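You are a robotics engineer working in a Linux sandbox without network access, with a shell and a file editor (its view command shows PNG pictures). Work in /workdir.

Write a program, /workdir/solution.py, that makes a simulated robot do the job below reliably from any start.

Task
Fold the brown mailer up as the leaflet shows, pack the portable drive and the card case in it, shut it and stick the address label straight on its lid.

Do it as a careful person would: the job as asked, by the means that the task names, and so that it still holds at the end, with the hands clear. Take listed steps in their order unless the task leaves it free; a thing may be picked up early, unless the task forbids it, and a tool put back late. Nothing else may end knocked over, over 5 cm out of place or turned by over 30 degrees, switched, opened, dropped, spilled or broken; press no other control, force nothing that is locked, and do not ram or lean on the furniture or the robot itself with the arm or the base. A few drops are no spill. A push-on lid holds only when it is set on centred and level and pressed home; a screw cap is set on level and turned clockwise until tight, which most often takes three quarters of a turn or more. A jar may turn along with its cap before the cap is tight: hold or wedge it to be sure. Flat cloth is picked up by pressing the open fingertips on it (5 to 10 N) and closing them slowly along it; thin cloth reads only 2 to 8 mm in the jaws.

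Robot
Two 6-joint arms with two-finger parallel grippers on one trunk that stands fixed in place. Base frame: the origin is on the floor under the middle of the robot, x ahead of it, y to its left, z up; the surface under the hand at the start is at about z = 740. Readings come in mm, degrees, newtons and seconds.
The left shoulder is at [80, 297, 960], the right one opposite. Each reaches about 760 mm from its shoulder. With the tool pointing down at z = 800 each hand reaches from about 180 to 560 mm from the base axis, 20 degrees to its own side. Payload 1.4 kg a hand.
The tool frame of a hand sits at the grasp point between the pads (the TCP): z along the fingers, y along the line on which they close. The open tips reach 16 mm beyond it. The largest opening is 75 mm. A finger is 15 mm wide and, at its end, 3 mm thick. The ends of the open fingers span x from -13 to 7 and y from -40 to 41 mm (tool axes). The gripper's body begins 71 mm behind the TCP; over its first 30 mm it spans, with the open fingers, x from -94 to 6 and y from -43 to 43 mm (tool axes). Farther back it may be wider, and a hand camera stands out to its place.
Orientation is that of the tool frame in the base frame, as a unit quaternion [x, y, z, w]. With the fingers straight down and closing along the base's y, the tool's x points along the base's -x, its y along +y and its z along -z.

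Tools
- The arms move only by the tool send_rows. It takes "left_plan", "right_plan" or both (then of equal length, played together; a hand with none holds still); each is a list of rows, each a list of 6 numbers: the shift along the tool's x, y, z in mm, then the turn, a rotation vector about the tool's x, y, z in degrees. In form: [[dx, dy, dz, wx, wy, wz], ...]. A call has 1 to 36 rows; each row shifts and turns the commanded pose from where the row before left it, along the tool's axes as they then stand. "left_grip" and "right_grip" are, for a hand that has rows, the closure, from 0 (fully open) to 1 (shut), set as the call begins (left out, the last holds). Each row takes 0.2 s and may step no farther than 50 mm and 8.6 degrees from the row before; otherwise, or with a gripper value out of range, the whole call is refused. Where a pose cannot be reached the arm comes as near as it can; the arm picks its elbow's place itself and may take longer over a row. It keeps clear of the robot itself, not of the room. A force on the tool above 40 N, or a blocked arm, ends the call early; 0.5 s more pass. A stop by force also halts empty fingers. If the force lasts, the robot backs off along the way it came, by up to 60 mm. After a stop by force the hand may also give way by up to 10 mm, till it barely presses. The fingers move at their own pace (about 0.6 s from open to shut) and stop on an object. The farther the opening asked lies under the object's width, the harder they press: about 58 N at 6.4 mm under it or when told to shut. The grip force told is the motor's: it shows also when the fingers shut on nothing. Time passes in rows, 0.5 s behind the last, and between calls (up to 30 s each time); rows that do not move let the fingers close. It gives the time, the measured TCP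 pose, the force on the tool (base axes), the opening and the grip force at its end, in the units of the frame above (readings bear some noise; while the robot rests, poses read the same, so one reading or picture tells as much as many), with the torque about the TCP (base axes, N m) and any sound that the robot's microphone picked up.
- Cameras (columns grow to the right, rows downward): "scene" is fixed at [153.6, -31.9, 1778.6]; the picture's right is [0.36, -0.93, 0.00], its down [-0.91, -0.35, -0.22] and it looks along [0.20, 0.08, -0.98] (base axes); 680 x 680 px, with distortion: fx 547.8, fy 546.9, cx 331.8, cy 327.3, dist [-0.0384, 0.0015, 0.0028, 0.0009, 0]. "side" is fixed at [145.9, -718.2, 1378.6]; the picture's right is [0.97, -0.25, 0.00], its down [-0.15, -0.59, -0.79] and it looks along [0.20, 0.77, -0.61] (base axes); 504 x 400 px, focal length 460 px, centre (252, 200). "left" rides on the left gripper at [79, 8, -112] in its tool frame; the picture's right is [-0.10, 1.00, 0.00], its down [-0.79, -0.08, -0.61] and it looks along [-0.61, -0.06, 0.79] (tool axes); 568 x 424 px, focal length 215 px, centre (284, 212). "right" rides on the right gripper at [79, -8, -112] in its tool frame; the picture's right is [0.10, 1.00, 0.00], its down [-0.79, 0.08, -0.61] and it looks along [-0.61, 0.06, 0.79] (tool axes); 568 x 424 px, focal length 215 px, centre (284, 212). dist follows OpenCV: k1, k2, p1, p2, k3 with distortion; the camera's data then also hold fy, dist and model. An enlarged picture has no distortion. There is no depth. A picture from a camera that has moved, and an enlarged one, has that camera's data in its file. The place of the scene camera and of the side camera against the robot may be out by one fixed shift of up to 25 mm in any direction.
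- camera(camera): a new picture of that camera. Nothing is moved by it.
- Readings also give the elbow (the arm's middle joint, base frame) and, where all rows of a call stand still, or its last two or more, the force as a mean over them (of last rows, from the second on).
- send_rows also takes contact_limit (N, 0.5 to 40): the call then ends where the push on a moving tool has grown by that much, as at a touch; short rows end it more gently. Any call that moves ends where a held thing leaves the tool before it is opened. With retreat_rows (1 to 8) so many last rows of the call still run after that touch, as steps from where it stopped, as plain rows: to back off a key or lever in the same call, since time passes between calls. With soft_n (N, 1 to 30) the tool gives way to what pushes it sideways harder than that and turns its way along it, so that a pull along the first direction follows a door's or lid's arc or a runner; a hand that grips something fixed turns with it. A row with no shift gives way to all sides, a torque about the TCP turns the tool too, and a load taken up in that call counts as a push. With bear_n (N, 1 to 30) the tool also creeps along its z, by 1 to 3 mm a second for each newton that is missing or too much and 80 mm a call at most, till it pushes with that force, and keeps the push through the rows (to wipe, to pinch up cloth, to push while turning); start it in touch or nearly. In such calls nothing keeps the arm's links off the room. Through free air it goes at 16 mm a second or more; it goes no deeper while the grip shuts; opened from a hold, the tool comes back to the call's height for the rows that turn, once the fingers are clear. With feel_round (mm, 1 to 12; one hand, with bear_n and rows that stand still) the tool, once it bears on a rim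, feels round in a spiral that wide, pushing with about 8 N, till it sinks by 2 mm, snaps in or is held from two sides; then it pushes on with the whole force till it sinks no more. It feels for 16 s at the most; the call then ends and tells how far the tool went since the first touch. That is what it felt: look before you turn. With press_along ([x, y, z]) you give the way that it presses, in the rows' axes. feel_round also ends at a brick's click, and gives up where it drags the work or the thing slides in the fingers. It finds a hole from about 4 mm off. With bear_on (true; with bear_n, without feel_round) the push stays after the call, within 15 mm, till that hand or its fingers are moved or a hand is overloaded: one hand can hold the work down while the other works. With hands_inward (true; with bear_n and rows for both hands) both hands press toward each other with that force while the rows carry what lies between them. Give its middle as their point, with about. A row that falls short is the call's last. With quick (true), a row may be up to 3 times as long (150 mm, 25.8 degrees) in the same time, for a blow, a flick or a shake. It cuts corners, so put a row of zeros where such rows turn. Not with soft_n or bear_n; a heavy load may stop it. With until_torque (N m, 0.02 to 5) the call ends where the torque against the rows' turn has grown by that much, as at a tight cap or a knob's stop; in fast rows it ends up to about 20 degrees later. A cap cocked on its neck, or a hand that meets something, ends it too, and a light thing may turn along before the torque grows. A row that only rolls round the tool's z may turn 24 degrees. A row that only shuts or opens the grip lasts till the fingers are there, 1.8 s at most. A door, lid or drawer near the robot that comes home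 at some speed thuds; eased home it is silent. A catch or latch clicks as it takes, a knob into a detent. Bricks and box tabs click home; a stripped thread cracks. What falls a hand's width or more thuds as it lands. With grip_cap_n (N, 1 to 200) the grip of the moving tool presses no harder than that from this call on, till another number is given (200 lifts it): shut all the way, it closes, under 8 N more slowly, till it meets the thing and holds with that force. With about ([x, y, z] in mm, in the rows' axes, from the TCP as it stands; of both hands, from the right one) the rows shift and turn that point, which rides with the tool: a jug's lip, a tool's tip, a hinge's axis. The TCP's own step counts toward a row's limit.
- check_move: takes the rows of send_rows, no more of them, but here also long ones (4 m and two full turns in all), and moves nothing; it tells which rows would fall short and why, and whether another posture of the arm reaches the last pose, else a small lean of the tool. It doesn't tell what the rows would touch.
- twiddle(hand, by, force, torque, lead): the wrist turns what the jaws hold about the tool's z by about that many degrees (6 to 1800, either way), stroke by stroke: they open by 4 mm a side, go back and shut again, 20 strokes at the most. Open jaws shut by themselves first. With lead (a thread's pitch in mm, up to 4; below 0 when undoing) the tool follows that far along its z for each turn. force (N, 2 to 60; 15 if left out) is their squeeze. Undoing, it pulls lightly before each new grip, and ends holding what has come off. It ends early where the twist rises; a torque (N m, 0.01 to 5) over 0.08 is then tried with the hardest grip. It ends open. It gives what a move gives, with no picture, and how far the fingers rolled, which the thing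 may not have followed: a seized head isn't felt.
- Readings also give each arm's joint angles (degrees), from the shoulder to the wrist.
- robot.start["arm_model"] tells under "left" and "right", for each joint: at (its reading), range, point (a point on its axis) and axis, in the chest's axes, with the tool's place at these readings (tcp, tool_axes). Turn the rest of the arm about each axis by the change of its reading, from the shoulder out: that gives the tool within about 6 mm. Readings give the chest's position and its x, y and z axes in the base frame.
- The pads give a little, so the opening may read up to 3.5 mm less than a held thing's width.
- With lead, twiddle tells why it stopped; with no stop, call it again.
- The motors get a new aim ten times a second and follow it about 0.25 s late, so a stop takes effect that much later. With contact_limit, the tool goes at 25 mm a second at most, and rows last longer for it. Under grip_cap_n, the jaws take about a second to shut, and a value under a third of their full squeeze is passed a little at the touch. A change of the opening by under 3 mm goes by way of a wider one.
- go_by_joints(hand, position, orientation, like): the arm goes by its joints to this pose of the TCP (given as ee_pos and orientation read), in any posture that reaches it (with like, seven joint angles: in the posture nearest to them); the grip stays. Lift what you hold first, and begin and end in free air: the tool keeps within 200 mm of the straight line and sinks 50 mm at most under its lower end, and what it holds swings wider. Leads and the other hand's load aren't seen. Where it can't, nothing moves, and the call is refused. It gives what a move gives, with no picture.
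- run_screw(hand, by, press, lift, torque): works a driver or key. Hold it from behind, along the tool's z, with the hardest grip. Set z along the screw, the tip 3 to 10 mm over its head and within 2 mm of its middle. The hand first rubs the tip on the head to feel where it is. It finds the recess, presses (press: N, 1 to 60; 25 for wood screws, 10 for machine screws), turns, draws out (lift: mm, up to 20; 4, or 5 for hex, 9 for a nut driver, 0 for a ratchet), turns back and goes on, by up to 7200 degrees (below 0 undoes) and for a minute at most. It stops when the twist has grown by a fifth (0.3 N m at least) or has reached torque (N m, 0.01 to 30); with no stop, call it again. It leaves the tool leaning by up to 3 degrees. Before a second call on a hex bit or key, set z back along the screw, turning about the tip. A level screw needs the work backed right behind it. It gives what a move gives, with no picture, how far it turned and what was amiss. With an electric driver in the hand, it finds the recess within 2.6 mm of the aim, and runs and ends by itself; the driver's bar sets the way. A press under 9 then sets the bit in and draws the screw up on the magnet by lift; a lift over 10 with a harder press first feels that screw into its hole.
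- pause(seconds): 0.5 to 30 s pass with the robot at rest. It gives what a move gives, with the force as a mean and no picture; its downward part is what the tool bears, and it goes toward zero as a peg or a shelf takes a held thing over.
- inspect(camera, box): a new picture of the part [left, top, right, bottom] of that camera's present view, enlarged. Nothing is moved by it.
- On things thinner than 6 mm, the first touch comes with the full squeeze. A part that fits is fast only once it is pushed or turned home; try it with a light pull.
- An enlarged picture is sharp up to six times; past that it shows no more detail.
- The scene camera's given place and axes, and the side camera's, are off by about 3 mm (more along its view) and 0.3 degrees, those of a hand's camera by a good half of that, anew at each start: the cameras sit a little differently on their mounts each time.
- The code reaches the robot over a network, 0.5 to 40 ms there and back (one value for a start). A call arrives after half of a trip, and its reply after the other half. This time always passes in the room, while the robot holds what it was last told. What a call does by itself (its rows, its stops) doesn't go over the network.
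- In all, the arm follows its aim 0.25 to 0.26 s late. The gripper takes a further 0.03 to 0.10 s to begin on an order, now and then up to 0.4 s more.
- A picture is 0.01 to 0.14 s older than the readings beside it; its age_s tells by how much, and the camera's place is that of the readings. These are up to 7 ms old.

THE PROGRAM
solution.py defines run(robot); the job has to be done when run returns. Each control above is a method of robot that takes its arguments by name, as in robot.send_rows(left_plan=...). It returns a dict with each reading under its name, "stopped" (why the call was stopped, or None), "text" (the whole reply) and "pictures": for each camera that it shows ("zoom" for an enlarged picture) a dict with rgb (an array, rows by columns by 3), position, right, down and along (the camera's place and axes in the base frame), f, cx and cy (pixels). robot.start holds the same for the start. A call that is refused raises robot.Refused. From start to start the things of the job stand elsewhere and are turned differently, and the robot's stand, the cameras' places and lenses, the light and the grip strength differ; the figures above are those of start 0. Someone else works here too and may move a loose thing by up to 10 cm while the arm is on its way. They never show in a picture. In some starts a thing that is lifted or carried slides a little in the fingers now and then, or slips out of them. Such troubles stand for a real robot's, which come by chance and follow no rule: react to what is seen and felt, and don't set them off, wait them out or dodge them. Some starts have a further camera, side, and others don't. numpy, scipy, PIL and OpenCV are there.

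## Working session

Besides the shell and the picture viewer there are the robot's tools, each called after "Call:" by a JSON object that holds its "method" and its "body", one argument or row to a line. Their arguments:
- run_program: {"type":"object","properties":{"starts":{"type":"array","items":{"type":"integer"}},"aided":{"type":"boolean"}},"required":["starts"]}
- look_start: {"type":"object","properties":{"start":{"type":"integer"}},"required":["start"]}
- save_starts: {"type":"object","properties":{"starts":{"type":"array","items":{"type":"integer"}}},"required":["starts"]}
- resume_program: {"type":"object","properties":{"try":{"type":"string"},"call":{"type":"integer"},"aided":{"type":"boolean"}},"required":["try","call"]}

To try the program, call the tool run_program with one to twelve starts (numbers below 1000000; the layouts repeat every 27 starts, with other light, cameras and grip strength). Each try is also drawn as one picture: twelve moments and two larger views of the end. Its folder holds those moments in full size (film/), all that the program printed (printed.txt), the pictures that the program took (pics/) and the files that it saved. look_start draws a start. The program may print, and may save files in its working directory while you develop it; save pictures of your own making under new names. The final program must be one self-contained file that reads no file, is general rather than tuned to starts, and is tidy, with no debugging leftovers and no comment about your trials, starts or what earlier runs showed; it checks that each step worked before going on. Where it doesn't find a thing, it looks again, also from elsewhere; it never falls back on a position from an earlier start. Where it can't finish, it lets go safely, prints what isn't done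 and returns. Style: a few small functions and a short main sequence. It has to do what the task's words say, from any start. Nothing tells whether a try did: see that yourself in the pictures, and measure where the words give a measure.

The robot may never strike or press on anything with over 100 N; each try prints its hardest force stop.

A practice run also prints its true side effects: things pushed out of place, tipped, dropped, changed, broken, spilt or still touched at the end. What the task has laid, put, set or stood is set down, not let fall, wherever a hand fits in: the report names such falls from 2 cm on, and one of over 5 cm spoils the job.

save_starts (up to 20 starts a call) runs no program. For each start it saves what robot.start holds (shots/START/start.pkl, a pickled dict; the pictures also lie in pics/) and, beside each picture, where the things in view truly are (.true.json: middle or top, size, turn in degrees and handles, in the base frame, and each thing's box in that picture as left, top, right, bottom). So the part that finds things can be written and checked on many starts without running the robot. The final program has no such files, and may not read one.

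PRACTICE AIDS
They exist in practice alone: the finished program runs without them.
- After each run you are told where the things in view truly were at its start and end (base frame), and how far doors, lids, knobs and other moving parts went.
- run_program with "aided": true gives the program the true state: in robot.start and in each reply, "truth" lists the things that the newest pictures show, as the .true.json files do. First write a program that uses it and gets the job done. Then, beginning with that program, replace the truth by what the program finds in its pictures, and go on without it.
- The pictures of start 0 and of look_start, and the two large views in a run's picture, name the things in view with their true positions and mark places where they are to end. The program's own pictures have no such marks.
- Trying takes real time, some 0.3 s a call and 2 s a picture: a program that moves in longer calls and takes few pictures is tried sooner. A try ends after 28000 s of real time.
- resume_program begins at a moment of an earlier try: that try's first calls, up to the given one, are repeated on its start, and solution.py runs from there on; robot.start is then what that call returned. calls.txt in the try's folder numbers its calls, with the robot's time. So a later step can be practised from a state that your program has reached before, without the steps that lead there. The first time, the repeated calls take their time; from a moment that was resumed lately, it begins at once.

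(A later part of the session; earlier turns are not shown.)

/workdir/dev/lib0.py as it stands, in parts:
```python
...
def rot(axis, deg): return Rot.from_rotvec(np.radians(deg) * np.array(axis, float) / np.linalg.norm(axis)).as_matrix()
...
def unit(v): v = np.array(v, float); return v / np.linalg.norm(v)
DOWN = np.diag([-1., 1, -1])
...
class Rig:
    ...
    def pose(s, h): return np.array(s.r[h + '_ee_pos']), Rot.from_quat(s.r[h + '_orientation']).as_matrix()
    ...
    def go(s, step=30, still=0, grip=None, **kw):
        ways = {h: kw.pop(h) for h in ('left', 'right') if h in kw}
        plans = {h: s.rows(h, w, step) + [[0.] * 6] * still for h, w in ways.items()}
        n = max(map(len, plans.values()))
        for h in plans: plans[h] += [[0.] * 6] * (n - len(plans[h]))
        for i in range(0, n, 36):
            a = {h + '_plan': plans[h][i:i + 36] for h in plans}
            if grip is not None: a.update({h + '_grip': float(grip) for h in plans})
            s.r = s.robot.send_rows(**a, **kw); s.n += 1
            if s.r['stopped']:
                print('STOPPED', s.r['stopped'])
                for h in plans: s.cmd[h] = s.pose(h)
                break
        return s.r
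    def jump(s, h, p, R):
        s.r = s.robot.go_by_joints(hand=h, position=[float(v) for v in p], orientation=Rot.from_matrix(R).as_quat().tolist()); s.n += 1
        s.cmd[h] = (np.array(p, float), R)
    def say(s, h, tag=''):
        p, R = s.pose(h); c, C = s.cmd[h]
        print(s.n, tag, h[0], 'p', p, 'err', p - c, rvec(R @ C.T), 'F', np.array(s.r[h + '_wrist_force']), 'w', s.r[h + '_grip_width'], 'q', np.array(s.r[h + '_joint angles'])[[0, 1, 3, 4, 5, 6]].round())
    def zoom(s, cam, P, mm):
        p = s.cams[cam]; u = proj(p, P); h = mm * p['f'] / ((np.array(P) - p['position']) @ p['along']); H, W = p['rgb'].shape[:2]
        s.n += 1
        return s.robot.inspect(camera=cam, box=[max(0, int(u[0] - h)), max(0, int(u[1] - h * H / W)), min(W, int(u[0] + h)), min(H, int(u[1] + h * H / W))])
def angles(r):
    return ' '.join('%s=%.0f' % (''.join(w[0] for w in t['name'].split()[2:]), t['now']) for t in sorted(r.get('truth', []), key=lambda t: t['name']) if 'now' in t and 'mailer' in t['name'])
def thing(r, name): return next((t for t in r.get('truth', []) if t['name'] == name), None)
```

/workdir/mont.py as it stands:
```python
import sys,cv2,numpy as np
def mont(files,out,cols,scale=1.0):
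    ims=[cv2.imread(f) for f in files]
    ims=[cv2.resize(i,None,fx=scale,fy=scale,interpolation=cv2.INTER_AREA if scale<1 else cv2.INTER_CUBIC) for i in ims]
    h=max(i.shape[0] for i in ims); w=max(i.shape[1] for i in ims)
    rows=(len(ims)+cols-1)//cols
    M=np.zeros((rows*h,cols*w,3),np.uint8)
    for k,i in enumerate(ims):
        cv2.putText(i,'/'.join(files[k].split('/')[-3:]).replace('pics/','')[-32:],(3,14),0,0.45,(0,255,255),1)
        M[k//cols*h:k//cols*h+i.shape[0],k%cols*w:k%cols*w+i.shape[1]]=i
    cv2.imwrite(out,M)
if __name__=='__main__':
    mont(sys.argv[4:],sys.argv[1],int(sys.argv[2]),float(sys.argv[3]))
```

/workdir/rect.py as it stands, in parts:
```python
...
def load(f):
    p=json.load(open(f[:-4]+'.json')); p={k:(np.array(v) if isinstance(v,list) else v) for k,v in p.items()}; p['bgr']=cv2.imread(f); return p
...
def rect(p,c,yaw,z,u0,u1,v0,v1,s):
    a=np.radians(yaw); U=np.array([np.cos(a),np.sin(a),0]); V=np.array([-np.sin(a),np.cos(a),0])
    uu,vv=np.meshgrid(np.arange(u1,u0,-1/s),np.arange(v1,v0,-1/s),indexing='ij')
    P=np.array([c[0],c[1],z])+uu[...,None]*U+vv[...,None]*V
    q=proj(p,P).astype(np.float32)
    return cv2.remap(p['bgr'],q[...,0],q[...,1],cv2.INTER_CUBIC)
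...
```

View /workdir/m.png

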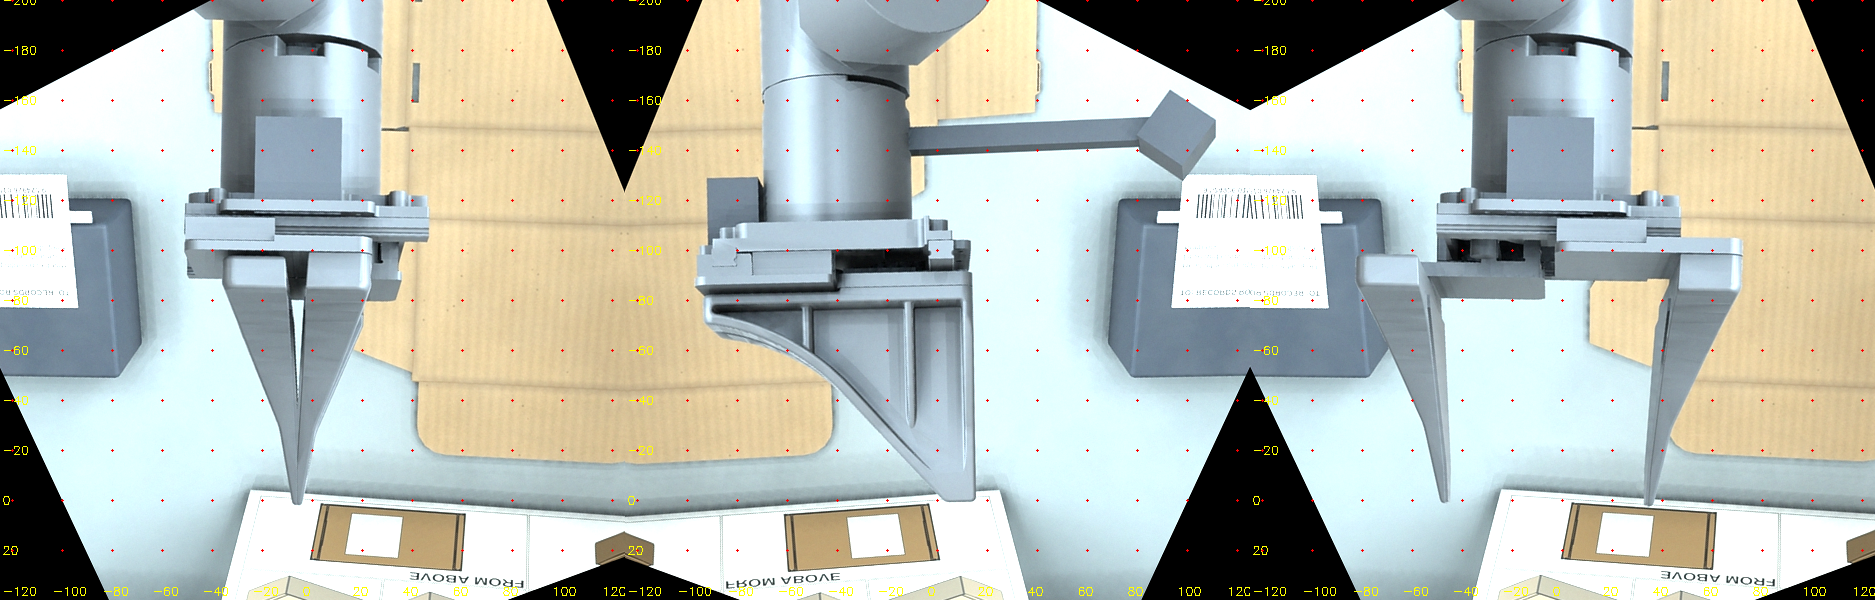

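```bash
cd /workdir/runs/009_start10/pics; ls *.png; cat ../calls.txt | tr '\n' ';'; f=($(ls 0[01][1-9]*right.png)); python3 ../../../mont.py /workdir/m.png 2 1.2 ${f[1]} ${f[-2]}
```

```text
000_left.png
000_right.png
000_scene.png
000_side.png
007_right.png
012_right.png
014_right.png
016_right.png
018_right.png
021_right.png
022_zoom.png
1 1.6 s go_by_joints;2 2.7 s send_rows;3 4.4 s send_rows;4 6.9 s send_rows;5 8.4 s send_rows;6 8.4 s camera;7 9.7 s send_rows;8 10.8 s send_rows;9 11.9 s send_rows;10 11.9 s camera;11 12.9 s send_rows;12 12.9 s camera;13 13.8 s send_rows;14 13.8 s camera;15 15.5 s send_rows;16 15.5 s camera;17 17.6 s send_rows;18 17.6 s camera;19 17.7 s inspect;
```

View /workdir/m.png

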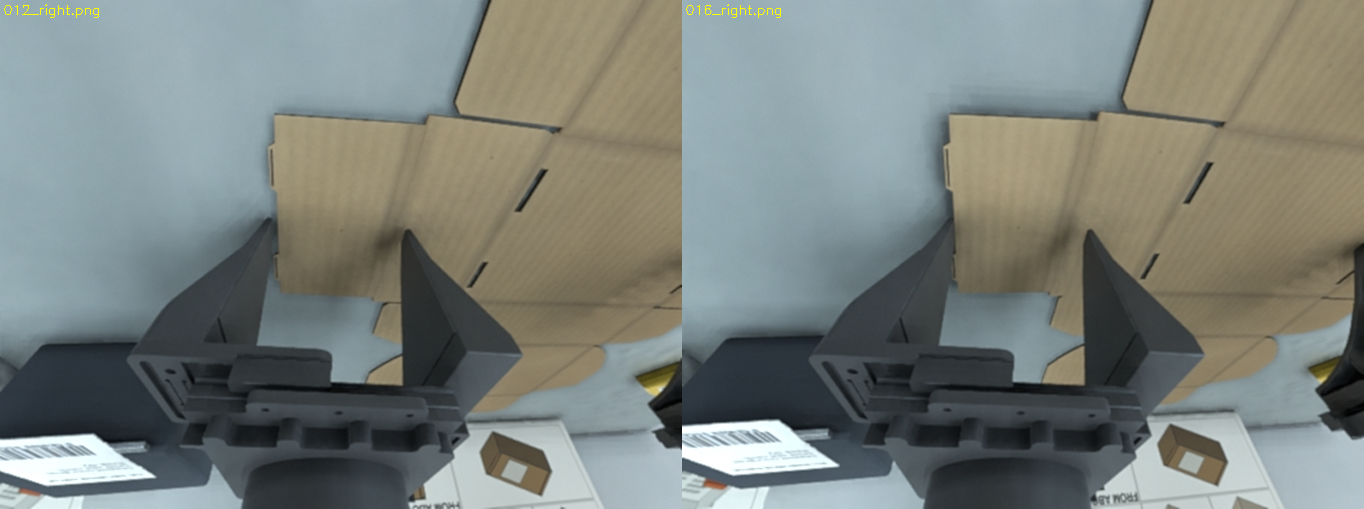

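```bash
cd /workdir; cat > dev/e3.py <<'E'
def run(robot):
    g=Rig(robot)
    m=thing(robot.start,'brown mailer'); c=np.array(m['centre']); c[2]=740; M=rot(Z,m['yaw']+90)
    W=lambda u,v,z: c+M@np.array([u,v,z],float)
    def look(tag,cam='side'):
        r=robot.camera(camera=cam); g.n+=1; m=thing(r,'brown mailer'); t=thing(r,'brown mailer front wall'); print('   ',g.n,tag,t and t['now'],m and (m['centre'],m['yaw'],m['tilt']))
    off=np.array([0,0,16.])
    T=lambda u,v,z,R: (W(u,v,z)-R@off,R)
    Rl=M@rot(X,-25)@rot(Z,-30)@DOWN
    g.jump('left',*T(25,70,120,Rl))
    g.go(left=[T(25,70,20,Rl)],grip=1)
    g.go(left=[T(25,70,-7,Rl)],step=5); g.say('left','touch')
    def Rr(t): return M@rot(Y,-t)@rot(Z,90)@DOWN
    g.go(right=[T(-145,-50,100,Rr(35)),T(-140,-50,10,Rr(35))],grip=1); g.say('right')
    g.go(right=[T(-138,-50,-12,Rr(35)),T(-118,-50,-10,Rr(35))],step=5); g.say('right')
    def arc(a,r=48,o=5): return (-61.5-r*np.cos(np.radians(a))-o*np.sin(np.radians(a)),-50,1+r*np.sin(np.radians(a))-o*np.cos(np.radians(a)))
    tl=lambda a: np.interp(a,[0,60,120,170],[35,35,0,0])
    a0=0
    for a in (30,60,90,120,150):
        g.go(right=[T(*arc(b),Rr(tl(b))) for b in range(a0+5,a+1,5)],step=10); g.say('right',a); look('held')
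        a0=int(a*0.3//5*5)
        g.go(right=[T(*arc(b),Rr(tl(b))) for b in range(a-5,a0-1,-5)],step=10); look('free')
    robot.pause(seconds=20); look('later')
    g.zoom('side',W(0,0,30),200)
E
cat dev/lib0.py dev/e3.py > solution.py
```

```text
(no output)
```

Call:
{"method": "run_program", "body": {
  "starts": [10],
  "aided": true
}}

```text
start 10: the program ran to its end; ended at 64 s after 28 calls; force stops 0; side effects: rp box is still touched; picture: runs/010_start10/film.png
truly, at the start (base frame, mm): brown mailer middle [397.0, -44.0, 741.0], turned -90.0 degrees; portable drive middle [362.0, 283.0, 749.0], turned -15.0 degrees; brown mailer inside top [401.0, -44.0, 743.0], turned -90.0 degrees; card case middle [584.0, 210.0, 748.0], turned 147.0 degrees; address label middle [527.0, -394.0, 815.0], turned -88.0 degrees; brown mailer right front ear middle [304.0, -166.0, 741.0], turned to -0.0 degrees (shut 90.0, open 0.0); brown mailer front wall middle [304.0, -44.0, 741.0], turned to 0.0 degrees (shut 90.0, open 0.0); brown mailer right outer wall middle [396.0, -174.0, 741.0], turned to 0.0 degrees (shut 90.0, open 0.0); brown mailer right wall top middle [396.0, -209.0, 741.0], turned to 0.0 degrees (shut 90.0, open 0.0); brown mailer right inner wall middle [395.0, -243.0, 741.0], turned to 0.0 degrees (shut 90.0, open 0.0); brown mailer right back ear middle [488.0, -167.0, 741.0], turned to 0.0 degrees (shut 90.0, open 0.0); brown mailer back wall middle [490.0, -45.0, 741.0], turned to -0.0 degrees (shut 90.0, open 0.0); brown mailer left front ear middle [306.0, 79.0, 741.0], turned to -0.0 degrees (shut 90.0, open 0.0); brown mailer left outer wall middle [397.0, 86.0, 741.0], turned to 0.0 degrees (shut 90.0, open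 0.0); brown mailer left wall top middle [397.0, 121.0, 741.0], turned to 0.0 degrees (shut 90.0, open 0.0); brown mailer right lid wing middle [581.0, -156.0, 741.0], turned to 0.0 degrees (shut 90.0, open 0.0)
truly, at the end (base frame, mm): brown mailer middle [396.0, -45.0, 741.0], turned -90.0 degrees; portable drive middle [362.0, 283.0, 749.0], turned -15.0 degrees; brown mailer inside top [400.0, -46.0, 743.0], turned -90.0 degrees; card case middle [584.0, 210.0, 748.0], turned 147.0 degrees; address label middle [527.0, -394.0, 815.0], turned -88.0 degrees; brown mailer left outer wall middle [397.0, 85.0, 742.0], turned to 0.0 degrees (shut 90.0, open 0.0); brown mailer left back ear middle [489.0, 76.0, 742.0], turned to 0.0 degrees (shut 90.0, open 0.0); brown mailer left wall top middle [397.0, 119.0, 742.0], turned to -0.0 degrees (shut 90.0, open 0.0); brown mailer back wall middle [489.0, -46.0, 741.0], turned to 0.0 degrees (shut 90.0, open 0.0); brown mailer left inner wall middle [397.0, 154.0, 742.0], turned to -0.0 degrees (shut 90.0, open 0.0); brown mailer left front ear middle [305.0, 77.0, 742.0], turned to 0.0 degrees (shut 90.0, open 0.0); brown mailer front wall middle [303.0, -45.0, 742.0], turned to 0.0 degrees (shut 90.0, open 0.0); brown mailer right front ear middle [304.0, -167.0, 742.0], turned to -0.0 degrees (shut 90.0, open 0.0); brown mailer left lid wing middle [582.0, 64.0, 741.0], turned to 0.0 degrees (shut 90.0, open 0.0); brown mailer lid middle [581.0, -47.0, 742.0], turned to -0.0 degrees (shut 90.0, open 0.0); brown mailer right outer wall middle [395.0, -175.0, 742.0], turned to -0.0 degrees (shut 90.0, open 0.0)
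truly, parts that move: brown mailer right front ear turns from 90 (shut) to 0 (open) degrees: -0 at the start, -0 to -0 on the way, -0 at the end; brown mailer front wall turns from 90 (shut) to 0 (open) degrees: 0 at the start, 0 to 0 on the way, 0 at the end; brown mailer right outer wall turns from 90 (shut) to 0 (open) degrees: 0 at the start, 0 to 0 on the way, -0 at the end; brown mailer right wall top turns from 90 (shut) to 0 (open) degrees: 0 at the start, 0 to 0 on the way, 0 at the end; brown mailer right inner wall turns from 90 (shut) to 0 (open) degrees: 0 at the start, 0 to 0 on the way, 0 at the end; brown mailer right back ear turns from 90 (shut) to 0 (open) degrees: 0 at the start, 0 to 0 on the way, 0 at the end; brown mailer back wall turns from 90 (shut) to 0 (open) degrees: -0 at the start, -0 to -0 on the way, 0 at the end; brown mailer left front ear turns from 90 (shut) to 0 (open) degrees: -0 at the start, -0 to -0 on the way, 0 at the end
3 touch l p [419.8  31.1 758.7] err [-2.2 -1.7 11.2] [-0.9  1.1  0.1] F [-1.   5.3 18.1] w 0.0 q [28. 52. 84. 32. 67.  1.]
4  r p [241.7 -93.4 853.2] err [-6.1  0.6 90.1] [ 0.   0.3 -0.2] F [ 0.6 -0.2  1.1] w 0.0 q [ 71.   7. 136.  24. 122. -23.]
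5  r p [263.8 -93.9 832.9] err [-6.   0.1 89.8] [-0.2  0.  -0.2] F [-0.3 -0.3 -0.5] w 0.0 q [ 67.  12. 136.  16. 122. -28.]
6 30 r p [276.1 -93.6 862.9] err [-6.2  0.4 89.1] [-0.2  0.  -0.2] F [ 0.1  0.3 -0.7] w 0.0 q [ 64.   8. 133.  23. 121. -30.]
    7 held 0.0 ([396.0, -44.0, 741.0], -90.0, 0)
    9 free 0.0 ([396.0, -44.0, 741.0], -90.0, 0)
10 60 r p [292.1 -93.6 882.7] err [-5.9  0.4 89.5] [-0.   0.  -0.2] F [ 0.3 -0.1 -0.2] w 0.0 q [ 61.   6. 130.  26. 120. -34.]
    11 held 0.0 ([396.0, -44.0, 741.0], -90.0, 0)
    13 free 0.0 ([396.0, -45.0, 741.0], -90.0, 0)
14 90 r p [320.4 -92.6 894.7] err [-5.3  1.4 90.4] [ 0.3 -0.1 -0.1] F [-1.2 -1.7 -0.2] w 0.0 q [ 50.  12. 113.  43. 103. -41.]
    15 held 0.0 ([396.0, -45.0, 741.0], -90.0, 0)
    17 free 0.0 ([396.0, -45.0, 741.0], -90.0, 0)
18 120 r p [349.  -92.9 891.2] err [-6.2  1.1 90.1] [ 0.1  0.1 -0.2] F [-1.6 -1.6 -0.2] w 0.0 q [ 41.  27.  92.  62.  90. -49.]
    19 held 0.0 ([396.0, -45.0, 741.0], -90.0, 0)
    21 free 0.0 ([396.0, -45.0, 741.0], -90.0, 0)
22 150 r p [368.7 -94.1 875.5] err [-5.9 -0.1 90.2] [ 0.1  0.1 -0.2] F [-0.8 -0.4  0.4] w 0.0 q [ 39.  31.  89.  60.  90. -51.]
    23 held 0.0 ([396.0, -45.0, 741.0], -90.0, 0)
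    25 free 0.0 ([396.0, -45.0, 741.0], -90.0, 0)
    26 later 0.0 ([396.0, -45.0, 741.0], -90.0, 0)
```

```bash
cd /workdir; python3 - <<'E'
s=open('dev/lib0.py').read()
s=s.replace("            if s.r['stopped']:","""            for l in s.r['text'].split('\\n'):
                if not l.startswith(('time_s','left_','right_','chest','left joints allow','right joints allow')) and 'mean' not in l: print('  TXT',s.n,l[:300])
            if s.r['stopped']:""")
s+='''
def ik(h,p,R):
    sg=1 if h=='left' else -1
    w=np.array(p)-166.3*R[:,2]-44.2*R[:,0]-[60,300*sg,960]
    a=np.arctan2(w[1],w[0]); e=np.array([np.cos(a),np.sin(a),0]); n=np.cross(Z,e)
    z=R[:,2]; d=unit(z-n*(z@n))
    w4=w-70.5*d
    r=w4@e-20; hh=w4[2]; L=np.hypot(r,hh)
    return a,e,n,d,r,hh,L
'''
open('dev/lib0.py','w').write(s)
E
cat > t.py <<'E'
import pickle,numpy as np
np.set_printoptions(precision=2,suppress=True,linewidth=200)
for s in (0,2,3,10):
  d=pickle.load(open(f'shots/{s}/start.pkl','rb'))
  for h,sg in (('left',1),('right',-1)):
    m=d['arm_model'][h]; P=np.array(m['point']); A=np.array(m['axis']); R=np.array(m['tool_axes']).T; t=np.array(m['tcp'])
    # wrist point: on axis 6 nearest axis 5
    k=np.linalg.lstsq(np.stack([A[5],-A[6]],1),P[6]-P[5],rcond=None)[0]; w=P[5]+k[0]*A[5]
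    n=A[1]; e=np.cross(n,[0,0,1]); q=m['at']
    f=lambda p:np.array([(p-P[0])@e,p[2]])
    a=f(P[3])-f(P[1]); b=f(P[4])-f(P[3]); c=f(w)-f(P[4])
    ang=lambda v:np.degrees(np.arctan2(v[1],v[0]))
    print(s,h,np.array(q),'w',R.T@(w-t),'off',round((w-P[0])@n,1),f(P[1]),np.array([np.linalg.norm(v) for v in (a,b,c)]),np.array([ang(a)+q[1],ang(b)+q[1]+q[3],ang(c)+q[1]+q[3]+q[4]]),round(np.degrees(np.arctan2(e[1],e[0])),1))
E
python3 t.py; python3 - <<'E'
s=open('/workdir/dev/e3.py').read()
s=s[:s.index("    g.go(right=[T(-138")]
s+="    g.zoom('side',W(-100,0,130),300)\n"
open('/workdir/dev/e3b.py','w').write(s)
E
cat dev/lib0.py dev/e3b.py > solution.py
```

```text
0 left [  8.72   3.68   0.   106.34  70.11  90.13   8.57] w [ -43.95    0.05 -166.38] off 0.0 [20.04  0.  ] [264.04 252.32  73.91] [ 90.01 103.74  89.94] -8.7
0 right [35.99 24.56  0.   80.09 75.14 90.13 35.77] w [ -44.03   -0.02 -166.28] off 0.0 [20.04  0.  ] [263.99 252.17  74.04] [ 90.   103.76  89.99] 36.0
2 left [15.78 13.03  0.   95.58 71.46 89.9  15.63] w [ -43.98    0.01 -166.21] off -0.0 [19.97  0.  ] [264.   252.28  74.06] [ 90.   103.77  90.03] -15.8
2 right [-28.45  25.     0.    80.15  74.57  90.46 -28.28] w [ -43.94   -0.   -166.31] off -0.0 [20.  0.] [264.04 252.21  73.99] [ 90.   103.74  89.98] -28.5
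3 left [-27.14   5.9    0.   104.1   69.77  90.51 -26.96] w [ -43.97   -0.02 -166.28] off -0.0 [19.99  0.  ] [264.   252.22  74.06] [ 89.99 103.76  89.98] 27.1
3 right [13.1   9.21  0.   90.63 80.01 89.86 13.04] w [ -43.97   -0.01 -166.31] off -0.0 [20.04  0.  ] [264.01 252.25  74.  ] [ 89.99 103.75  89.95] 13.1
10 left [-32.73   5.13   0.    91.95  82.65  90.43 -32.65] w [ -43.98    0.01 -166.33] off -0.0 [19.97  0.  ] [263.96 252.25  73.99] [ 89.99 103.77  89.94] 32.7
10 right [29.69 13.3   0.   89.94 76.71 89.87 29.59] w [ -44.03   -0.04 -166.29] off -0.0 [20.02  0.  ] [263.97 252.26  74.03] [ 90.01 103.76  89.99] 29.7
```

Call:
{"method": "run_program", "body": {
  "starts": [10],
  "aided": true
}}

```text
start 10: the program ran to its end; ended at 8 s after 5 calls; force stops 0; side effects: rp box is still touched; picture: runs/011_start10/film.png
truly, at the start (base frame, mm): brown mailer middle [397.0, -44.0, 741.0], turned -90.0 degrees; portable drive middle [362.0, 283.0, 749.0], turned -15.0 degrees; brown mailer inside top [401.0, -44.0, 743.0], turned -90.0 degrees; card case middle [584.0, 210.0, 748.0], turned 147.0 degrees; address label middle [527.0, -394.0, 815.0], turned -88.0 degrees; brown mailer right front ear middle [304.0, -166.0, 741.0], turned to -0.0 degrees (shut 90.0, open 0.0); brown mailer front wall middle [304.0, -44.0, 741.0], turned to 0.0 degrees (shut 90.0, open 0.0); brown mailer right outer wall middle [396.0, -174.0, 741.0], turned to 0.0 degrees (shut 90.0, open 0.0); brown mailer right wall top middle [396.0, -209.0, 741.0], turned to 0.0 degrees (shut 90.0, open 0.0); brown mailer right inner wall middle [395.0, -243.0, 741.0], turned to 0.0 degrees (shut 90.0, open 0.0); brown mailer right back ear middle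 [488.0, -167.0, 741.0], turned to 0.0 degrees (shut 90.0, open 0.0); brown mailer back wall middle [490.0, -45.0, 741.0], turned to -0.0 degrees (shut 90.0, open 0.0); brown mailer left front ear middle [306.0, 79.0, 741.0], turned to -0.0 degrees (shut 90.0, open 0.0); brown mailer left outer wall middle [397.0, 86.0, 741.0], turned to 0.0 degrees (shut 90.0, open 0.0); brown mailer left wall top middle [397.0, 121.0, 741.0], turned to 0.0 degrees (shut 90.0, open 0.0); brown mailer right lid wing middle [581.0, -156.0, 741.0], turned to 0.0 degrees (shut 90.0, open 0.0)
truly, at the end (base frame, mm): brown mailer middle [397.0, -44.0, 741.0], turned -90.0 degrees; portable drive middle [362.0, 283.0, 749.0], turned -15.0 degrees; brown mailer inside top [401.0, -44.0, 743.0], turned -90.0 degrees; card case middle [584.0, 210.0, 748.0], turned 147.0 degrees; address label middle [527.0, -394.0, 815.0], turned -88.0 degrees; brown mailer left outer wall middle [397.0, 86.0, 741.0], turned to 0.0 degrees (shut 90.0, open 0.0); brown mailer left back ear middle [489.0, 78.0, 741.0], turned to 0.0 degrees (shut 90.0, open 0.0); brown mailer left wall top middle [397.0, 121.0, 742.0], turned to -0.0 degrees (shut 90.0, open 0.0); brown mailer back wall middle [490.0, -45.0, 741.0], turned to 0.0 degrees (shut 90.0, open 0.0); brown mailer left inner wall middle [398.0, 155.0, 742.0], turned to -0.0 degrees (shut 90.0, open 0.0); brown mailer left front ear middle [305.0, 79.0, 741.0], turned to 0.0 degrees (shut 90.0, open 0.0); brown mailer front wall middle [304.0, -44.0, 742.0], turned to 0.0 degrees (shut 90.0, open 0.0); brown mailer right front ear middle [304.0, -166.0, 742.0], turned to -0.0 degrees (shut 90.0, open 0.0); brown mailer left lid wing middle [583.0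, 65.0, 742.0], turned to 0.0 degrees (shut 90.0, open 0.0); brown mailer lid middle [581.0, -45.0, 742.0], turned to -0.0 degrees (shut 90.0, open 0.0); brown mailer right outer wall middle [396.0, -174.0, 742.0], turned to -0.0 degrees (shut 90.0, open 0.0)
truly, parts that move: brown mailer right front ear turns from 90 (shut) to 0 (open) degrees: -0 at the start, -0 to -0 on the way, -0 at the end; brown mailer front wall turns from 90 (shut) to 0 (open) degrees: 0 at the start, 0 to 0 on the way, 0 at the end; brown mailer right outer wall turns from 90 (shut) to 0 (open) degrees: 0 at the start, 0 to 0 on the way, -0 at the end; brown mailer right wall top turns from 90 (shut) to 0 (open) degrees: 0 at the start, 0 to 0 on the way, 0 at the end; brown mailer right inner wall turns from 90 (shut) to 0 (open) degrees: 0 at the start, 0 to 0 on the way, 0 at the end; brown mailer right back ear turns from 90 (shut) to 0 (open) degrees: 0 at the start, 0 to 0 on the way, 0 at the end; brown mailer back wall turns from 90 (shut) to 0 (open) degrees: -0 at the start, -0 to -0 on the way, 0 at the end; brown mailer left front ear turns from 90 (shut) to 0 (open) degrees: -0 at the start, -0 to -0 on the way, 0 at the end
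3 touch l p [419.8  31.1 758.7] err [-2.2 -1.7 11.2] [-0.9  1.1  0.1] F [-1.   5.3 18.1] w 0.0 q [28. 52. 84. 32. 67.  1.]
  TXT 4 right hand out of reach, approached as far as the arm can: row 13 (row 13: the arm would meet the robot's body; short by 22.0 mm and 0.0 degrees)
4  r p [241.7 -93.4 853.2] err [-6.1  0.6 90.1] [ 0.   0.3 -0.2] F [ 0.6 -0.2  1.1] w 0.0 q [ 71.   7. 136.  24. 122. -23.]
```

```bash
cd /workdir; cat > t.py <<'E'
import numpy as np,cv2
from rect import *
o=[]
for s in (24,27,5,7,9,14,18,22,12,21,16,26):
    p=load(f'shots/{s}/pics/000_scene.png')
    im=rect(p,(0,0),0,740,0,900,-650,550,0.5); im=cv2.convertScaleAbs(im,alpha=1.4)
    for u in range(0,901,100):
        cv2.putText(im,str(u),(0,int((900-u)*.5)+4),0,0.35,(0,255,255))
        for v in range(-600,501,100): cv2.circle(im,(int((550-v)*.5),int((900-u)*.5)),2 if v==0 else 1,(0,0,255),-1)
    cv2.putText(im,str(s),(500,20),0,0.7,(0,255,255),2)
    o.append(im)
cv2.imwrite('m.png',np.vstack([np.hstack(o[i:i+3]) for i in range(0,12,3)]))
E
python3 t.py
```

```text
(no output)
```

View /workdir/m.png

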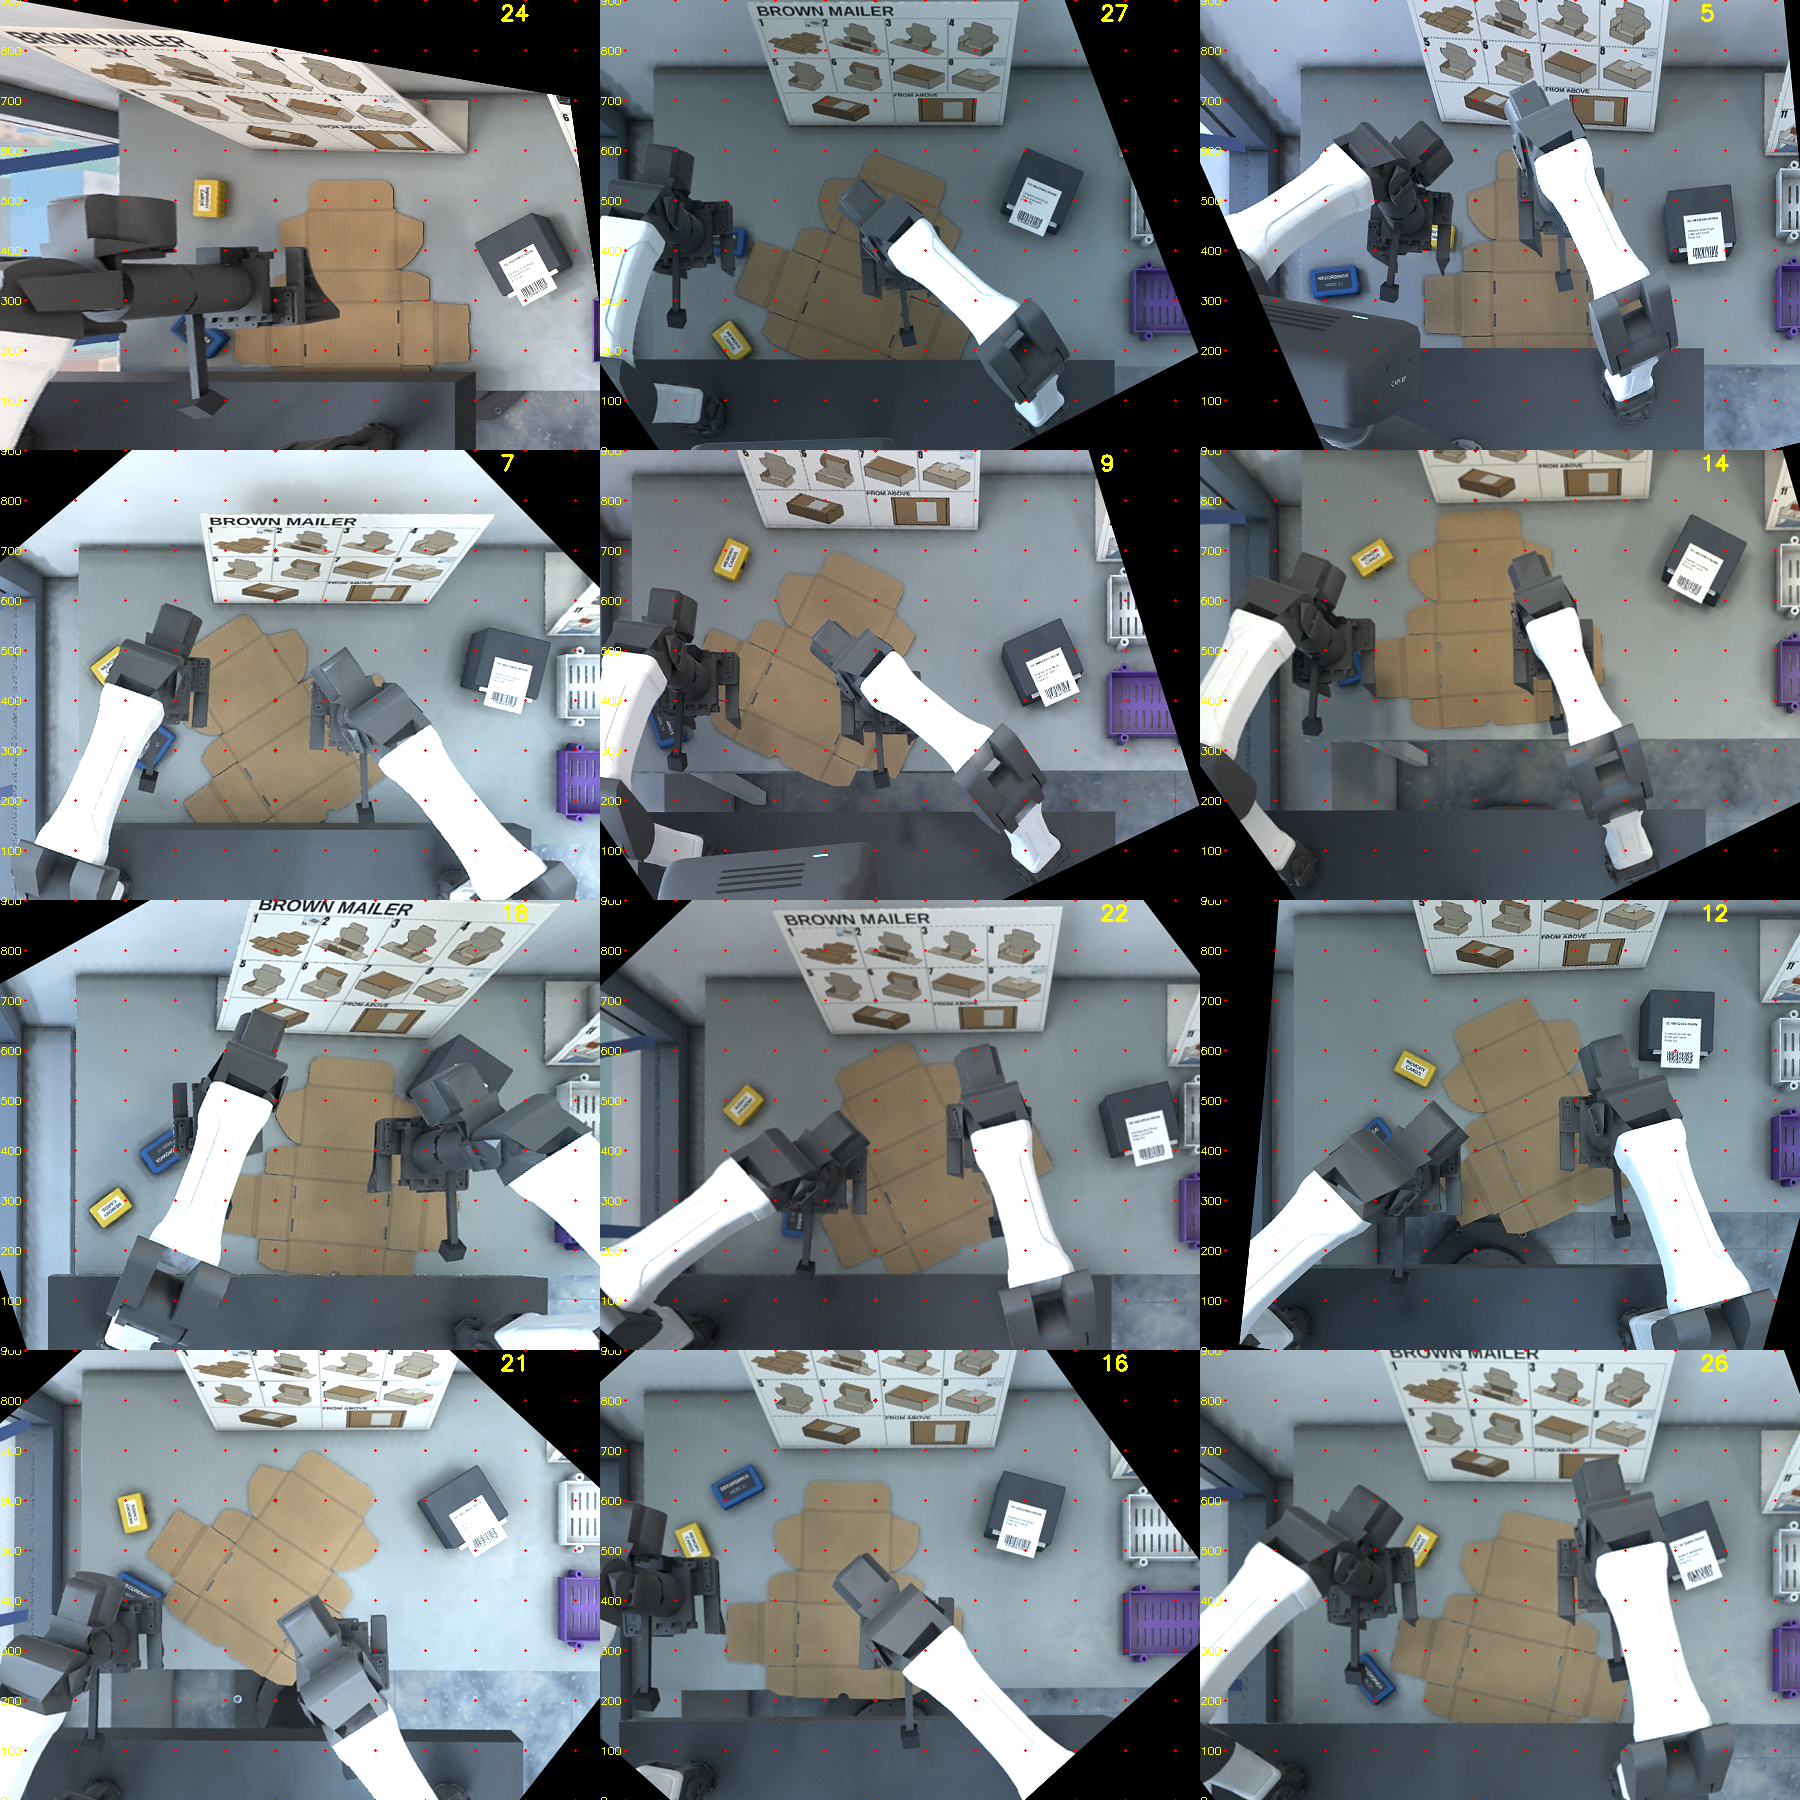

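```bash
cd /workdir; python3 - <<'E'
s=open('/workdir/dev/e3.py').read()
s=s.replace("Rr(35)","Rr(12)").replace("[35,35,0,0]","[12,12,0,0]").replace("T(-138,-50,-12,Rr(12)),T(-118,-50,-10,Rr(12))","T(-138,-50,-15,Rr(12)),T(-120,-50,-15,Rr(12))")
s=s.replace("    def arc(a,r=48,o=5): return (-61.5-r*np.cos(np.radians(a))-o*np.sin(np.radians(a)),-50,1+r*np.sin(np.radians(a))-o*np.cos(np.radians(a)))",
"    def arc(a):\n        a=np.radians(a)\n        return (-61.5-64*np.cos(a)+max(-3,7-a*12),-50,1+64*np.sin(a)-15) if a<1.5 else (-61.5-49*np.cos(a)-4*np.sin(a),-50,1+49*np.sin(a)-4*np.cos(a))")
open('/workdir/dev/e3.py','w').write(s)
E
cat dev/lib0.py dev/e3.py > solution.py
```

```text
(no output)
```

Call:
{"method": "run_program", "body": {
  "starts": [10],
  "aided": true
}}

```text
start 10: the program ran to its end; ended at 64 s after 28 calls; force stops 0; side effects: rp box is still touched; picture: runs/012_start10/film.png
truly, at the start (base frame, mm): brown mailer middle [397.0, -44.0, 741.0], turned -90.0 degrees; portable drive middle [362.0, 283.0, 749.0], turned -15.0 degrees; brown mailer inside top [401.0, -44.0, 743.0], turned -90.0 degrees; card case middle [584.0, 210.0, 748.0], turned 147.0 degrees; address label middle [527.0, -394.0, 815.0], turned -88.0 degrees; brown mailer right front ear middle [304.0, -166.0, 741.0], turned to -0.0 degrees (shut 90.0, open 0.0); brown mailer front wall middle [304.0, -44.0, 741.0], turned to 0.0 degrees (shut 90.0, open 0.0); brown mailer right outer wall middle [396.0, -174.0, 741.0], turned to 0.0 degrees (shut 90.0, open 0.0); brown mailer right wall top middle [396.0, -209.0, 741.0], turned to 0.0 degrees (shut 90.0, open 0.0); brown mailer right inner wall middle [395.0, -243.0, 741.0], turned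 to 0.0 degrees (shut 90.0, open 0.0); brown mailer right back ear middle [488.0, -167.0, 741.0], turned to 0.0 degrees (shut 90.0, open 0.0); brown mailer back wall middle [490.0, -45.0, 741.0], turned to -0.0 degrees (shut 90.0, open 0.0); brown mailer left front ear middle [306.0, 79.0, 741.0], turned to -0.0 degrees (shut 90.0, open 0.0); brown mailer left outer wall middle [397.0, 86.0, 741.0], turned to 0.0 degrees (shut 90.0, open 0.0); brown mailer left wall top middle [397.0, 121.0, 741.0], turned to 0.0 degrees (shut 90.0, open 0.0); brown mailer right lid wing middle [581.0, -156.0, 741.0], turned to 0.0 degrees (shut 90.0, open 0.0)
truly, at the end (base frame, mm): brown mailer middle [396.0, -45.0, 741.0], turned -90.0 degrees; portable drive middle [362.0, 283.0, 749.0], turned -15.0 degrees; brown mailer inside top [400.0, -46.0, 743.0], turned -90.0 degrees; card case middle [584.0, 210.0, 748.0], turned 147.0 degrees; address label middle [527.0, -394.0, 815.0], turned -88.0 degrees; brown mailer left outer wall middle [397.0, 85.0, 742.0], turned to 0.0 degrees (shut 90.0, open 0.0); brown mailer front wall middle [303.0, -45.0, 742.0], turned to 0.0 degrees (shut 90.0, open 0.0); brown mailer left back ear middle [489.0, 76.0, 742.0], turned to 0.0 degrees (shut 90.0, open 0.0); brown mailer left wall top middle [397.0, 119.0, 742.0], turned to -0.0 degrees (shut 90.0, open 0.0); brown mailer right front ear middle [304.0, -167.0, 742.0], turned to 0.0 degrees (shut 90.0, open 0.0); brown mailer back wall middle [489.0, -46.0, 741.0], turned to 0.0 degrees (shut 90.0, open 0.0); brown mailer left inner wall middle [397.0, 154.0, 742.0], turned to -0.0 degrees (shut 90.0, open 0.0); brown mailer left front ear middle [305.0, 77.0, 742.0], turned to 0.0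 degrees (shut 90.0, open 0.0); brown mailer right outer wall middle [395.0, -175.0, 742.0], turned to -0.0 degrees (shut 90.0, open 0.0); brown mailer left lid wing middle [582.0, 64.0, 741.0], turned to 0.0 degrees (shut 90.0, open 0.0); brown mailer right wall top middle [395.0, -210.0, 742.0], turned to -0.0 degrees (shut 90.0, open 0.0)
truly, parts that move: brown mailer right front ear turns from 90 (shut) to 0 (open) degrees: -0 at the start, -0 to -0 on the way, 0 at the end; brown mailer front wall turns from 90 (shut) to 0 (open) degrees: 0 at the start, 0 to 0 on the way, 0 at the end; brown mailer right outer wall turns from 90 (shut) to 0 (open) degrees: 0 at the start, 0 to 0 on the way, -0 at the end; brown mailer right wall top turns from 90 (shut) to 0 (open) degrees: 0 at the start, 0 to 0 on the way, -0 at the end; brown mailer right inner wall turns from 90 (shut) to 0 (open) degrees: 0 at the start, 0 to 0 on the way, 0 at the end; brown mailer right back ear turns from 90 (shut) to 0 (open) degrees: 0 at the start, 0 to 0 on the way, 0 at the end; brown mailer back wall turns from 90 (shut) to 0 (open) degrees: -0 at the start, -0 to -0 on the way, 0 at the end; brown mailer left front ear turns from 90 (shut) to 0 (open) degrees: -0 at the start, -0 to -0 on the way, 0 at the end
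3 touch l p [419.8  31.1 758.7] err [-2.2 -1.7 11.2] [-0.9  1.1  0.1] F [-1.   5.3 18.1] w 0.0 q [28. 52. 84. 32. 67.  1.]
4  r p [252.4 -93.8 765.6] err [-1.3  0.2 -0.1] [ 0.2  0.2 -0.4] F [-0.1 -1.1  1.3] w 0.0 q [ 58.  25. 131.  18. 100. -32.]
5  r p [258.3 -95.4 739.3] err [-15.4  -1.4  -1.4] [ 0.3  4.  -0.5] F [-6.6  2.6  5.4] w 0.0 q [ 55.  31. 129.  16.  96. -35.]
6 30 r p [275.9 -93.1 772.1] err [-1.6  0.9 -1.6] [ 0.4  0.6 -0. ] F [-0.3  0.3 -1.5] w 0.0 q [ 54.  26. 127.  20.  99. -37.]
    7 held 0.0 ([396.0, -44.0, 741.0], -90.0, 0)
    9 free -0.0 ([396.0, -44.0, 741.0], -90.0, 0)
10 60 r p [296.4 -94.9 796.8] err [-0.8 -0.9 -0.3] [-0. -0.  0.] F [-0.6 -0.3 -0.5] w 0.0 q [ 51.  23. 123.  26.  99. -40.]
    11 held 0.0 ([396.0, -44.0, 741.0], -90.0, 0)
    13 free 0.0 ([396.0, -45.0, 741.0], -90.0, 0)
14 90 r p [329.5 -93.8 805.8] err [-0.3  0.2 -0.1] [-0.1 -0.2  0.2] F [-1.6 -0.7 -0.4] w 0.0 q [ 45.  28. 112.  36.  94. -45.]
    15 held 0.0 ([396.0, -45.0, 741.0], -90.0, 0)
    17 free 0.0 ([396.0, -45.0, 741.0], -90.0, 0)
18 120 r p [355.6 -93.9 802. ] err [-0.9  0.1  0.6] [ 0.1 -0.2 -0.2] F [-0.5  0.   0.6] w 0.0 q [ 40.  35. 100.  44.  90. -50.]
    19 held 0.0 ([396.0, -45.0, 741.0], -90.0, 0)
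    21 free 0.0 ([396.0, -45.0, 741.0], -90.0, 0)
22 150 r p [375.9 -94.4 785. ] err [-0.  -0.4  0. ] [ 0.2 -0.   0. ] F [-0.8 -1.1  1. ] w 0.0 q [ 38.  40.  96.  44.  90. -52.]
    23 held 0.0 ([396.0, -45.0, 741.0], -90.0, 0)
    25 free 0.0 ([396.0, -45.0, 741.0], -90.0, 0)
    26 later 0.0 ([396.0, -45.0, 741.0], -90.0, 0)
```

```bash
cd /workdir; cat > dev/e3.py <<'E'
def run(robot):
    g=Rig(robot)
    m=thing(robot.start,'brown mailer'); c=np.array(m['centre']); c[2]=740; M=rot(Z,m['yaw']+90)
    W=lambda u,v,z: c+M@np.array([u,v,z],float)
    def look(tag,cam='side'):
        r=robot.camera(camera=cam); g.n+=1; m=thing(r,'brown mailer'); t=thing(r,'brown mailer front wall'); print('   ',g.n,tag,t and t['now'],m and (m['centre'],m['yaw'],m['tilt']))
    off=np.array([0,0,16.])
    T=lambda u,v,z,R: (W(u,v,z)-R@off,R)
    Rl=M@rot(X,-25)@rot(Z,-30)@DOWN
    g.jump('left',*T(25,70,120,Rl))
    g.go(left=[T(25,70,20,Rl)],grip=1)
    g.go(left=[T(25,70,-7,Rl)],step=5)
    off=np.array([0,37.5,16.])
    def Rr(t): return M@rot(Y,-t)@rot(Z,90)@DOWN
    g.go(right=[T(-134,-50,100,Rr(8)),T(-134,-50,10,Rr(8))],grip=0)
    g.go(right=[T(-134,-50,-3,Rr(8))],step=4); g.say('right')
    p,Rm=g.pose('right'); z0=(p+Rm@off)[2]-740; print(z0)
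    g.go(right=[T(-108,-50,z0-1,Rr(8))],step=4); g.say('right')
    robot.inspect(camera='right',box=[340,140,440,215]); g.n+=1
    def arc(a,r,o=0): return (-61.5-r*np.cos(np.radians(a))-o*np.sin(np.radians(a)),-50,z0+r*np.sin(np.radians(a))-o*np.cos(np.radians(a)))
    for a in (15,30,45):
        g.go(right=[T(*arc(b,50),Rr(8+b/3)) for b in (a-10,a-5,a)],step=10); g.say('right',a)
        r=robot.inspect(camera='right',box=[340,140,440,215]); g.n+=1; print(angles(r))
    g.go(right=[T(*arc(45,85),Rr(20))]); look('free')
    off=np.array([0,0,16.])
    g.go(right=[T(-145,-50,60,Rr(20))],grip=1)
    g.go(right=[T(-135,-50,5,Rr(25))])
    tl=lambda a: np.interp(a,[0,60,120,170],[25,25,0,0])
    a0=20
    for a in (60,90,120,150):
        g.go(right=[T(*arc(b,52,4),Rr(tl(b))) for b in range(a0+5,a+1,5)],step=10); g.say('right',a); look('held')
        a0=int(a*0.3//5*5)
        g.go(right=[T(*arc(b,52,4),Rr(tl(b))) for b in range(a-5,a0-1,-5)],step=10); look('free')
    robot.pause(seconds=20); look('later')
E
cat dev/lib0.py dev/e3.py > solution.py
```

```text
(no output)
```

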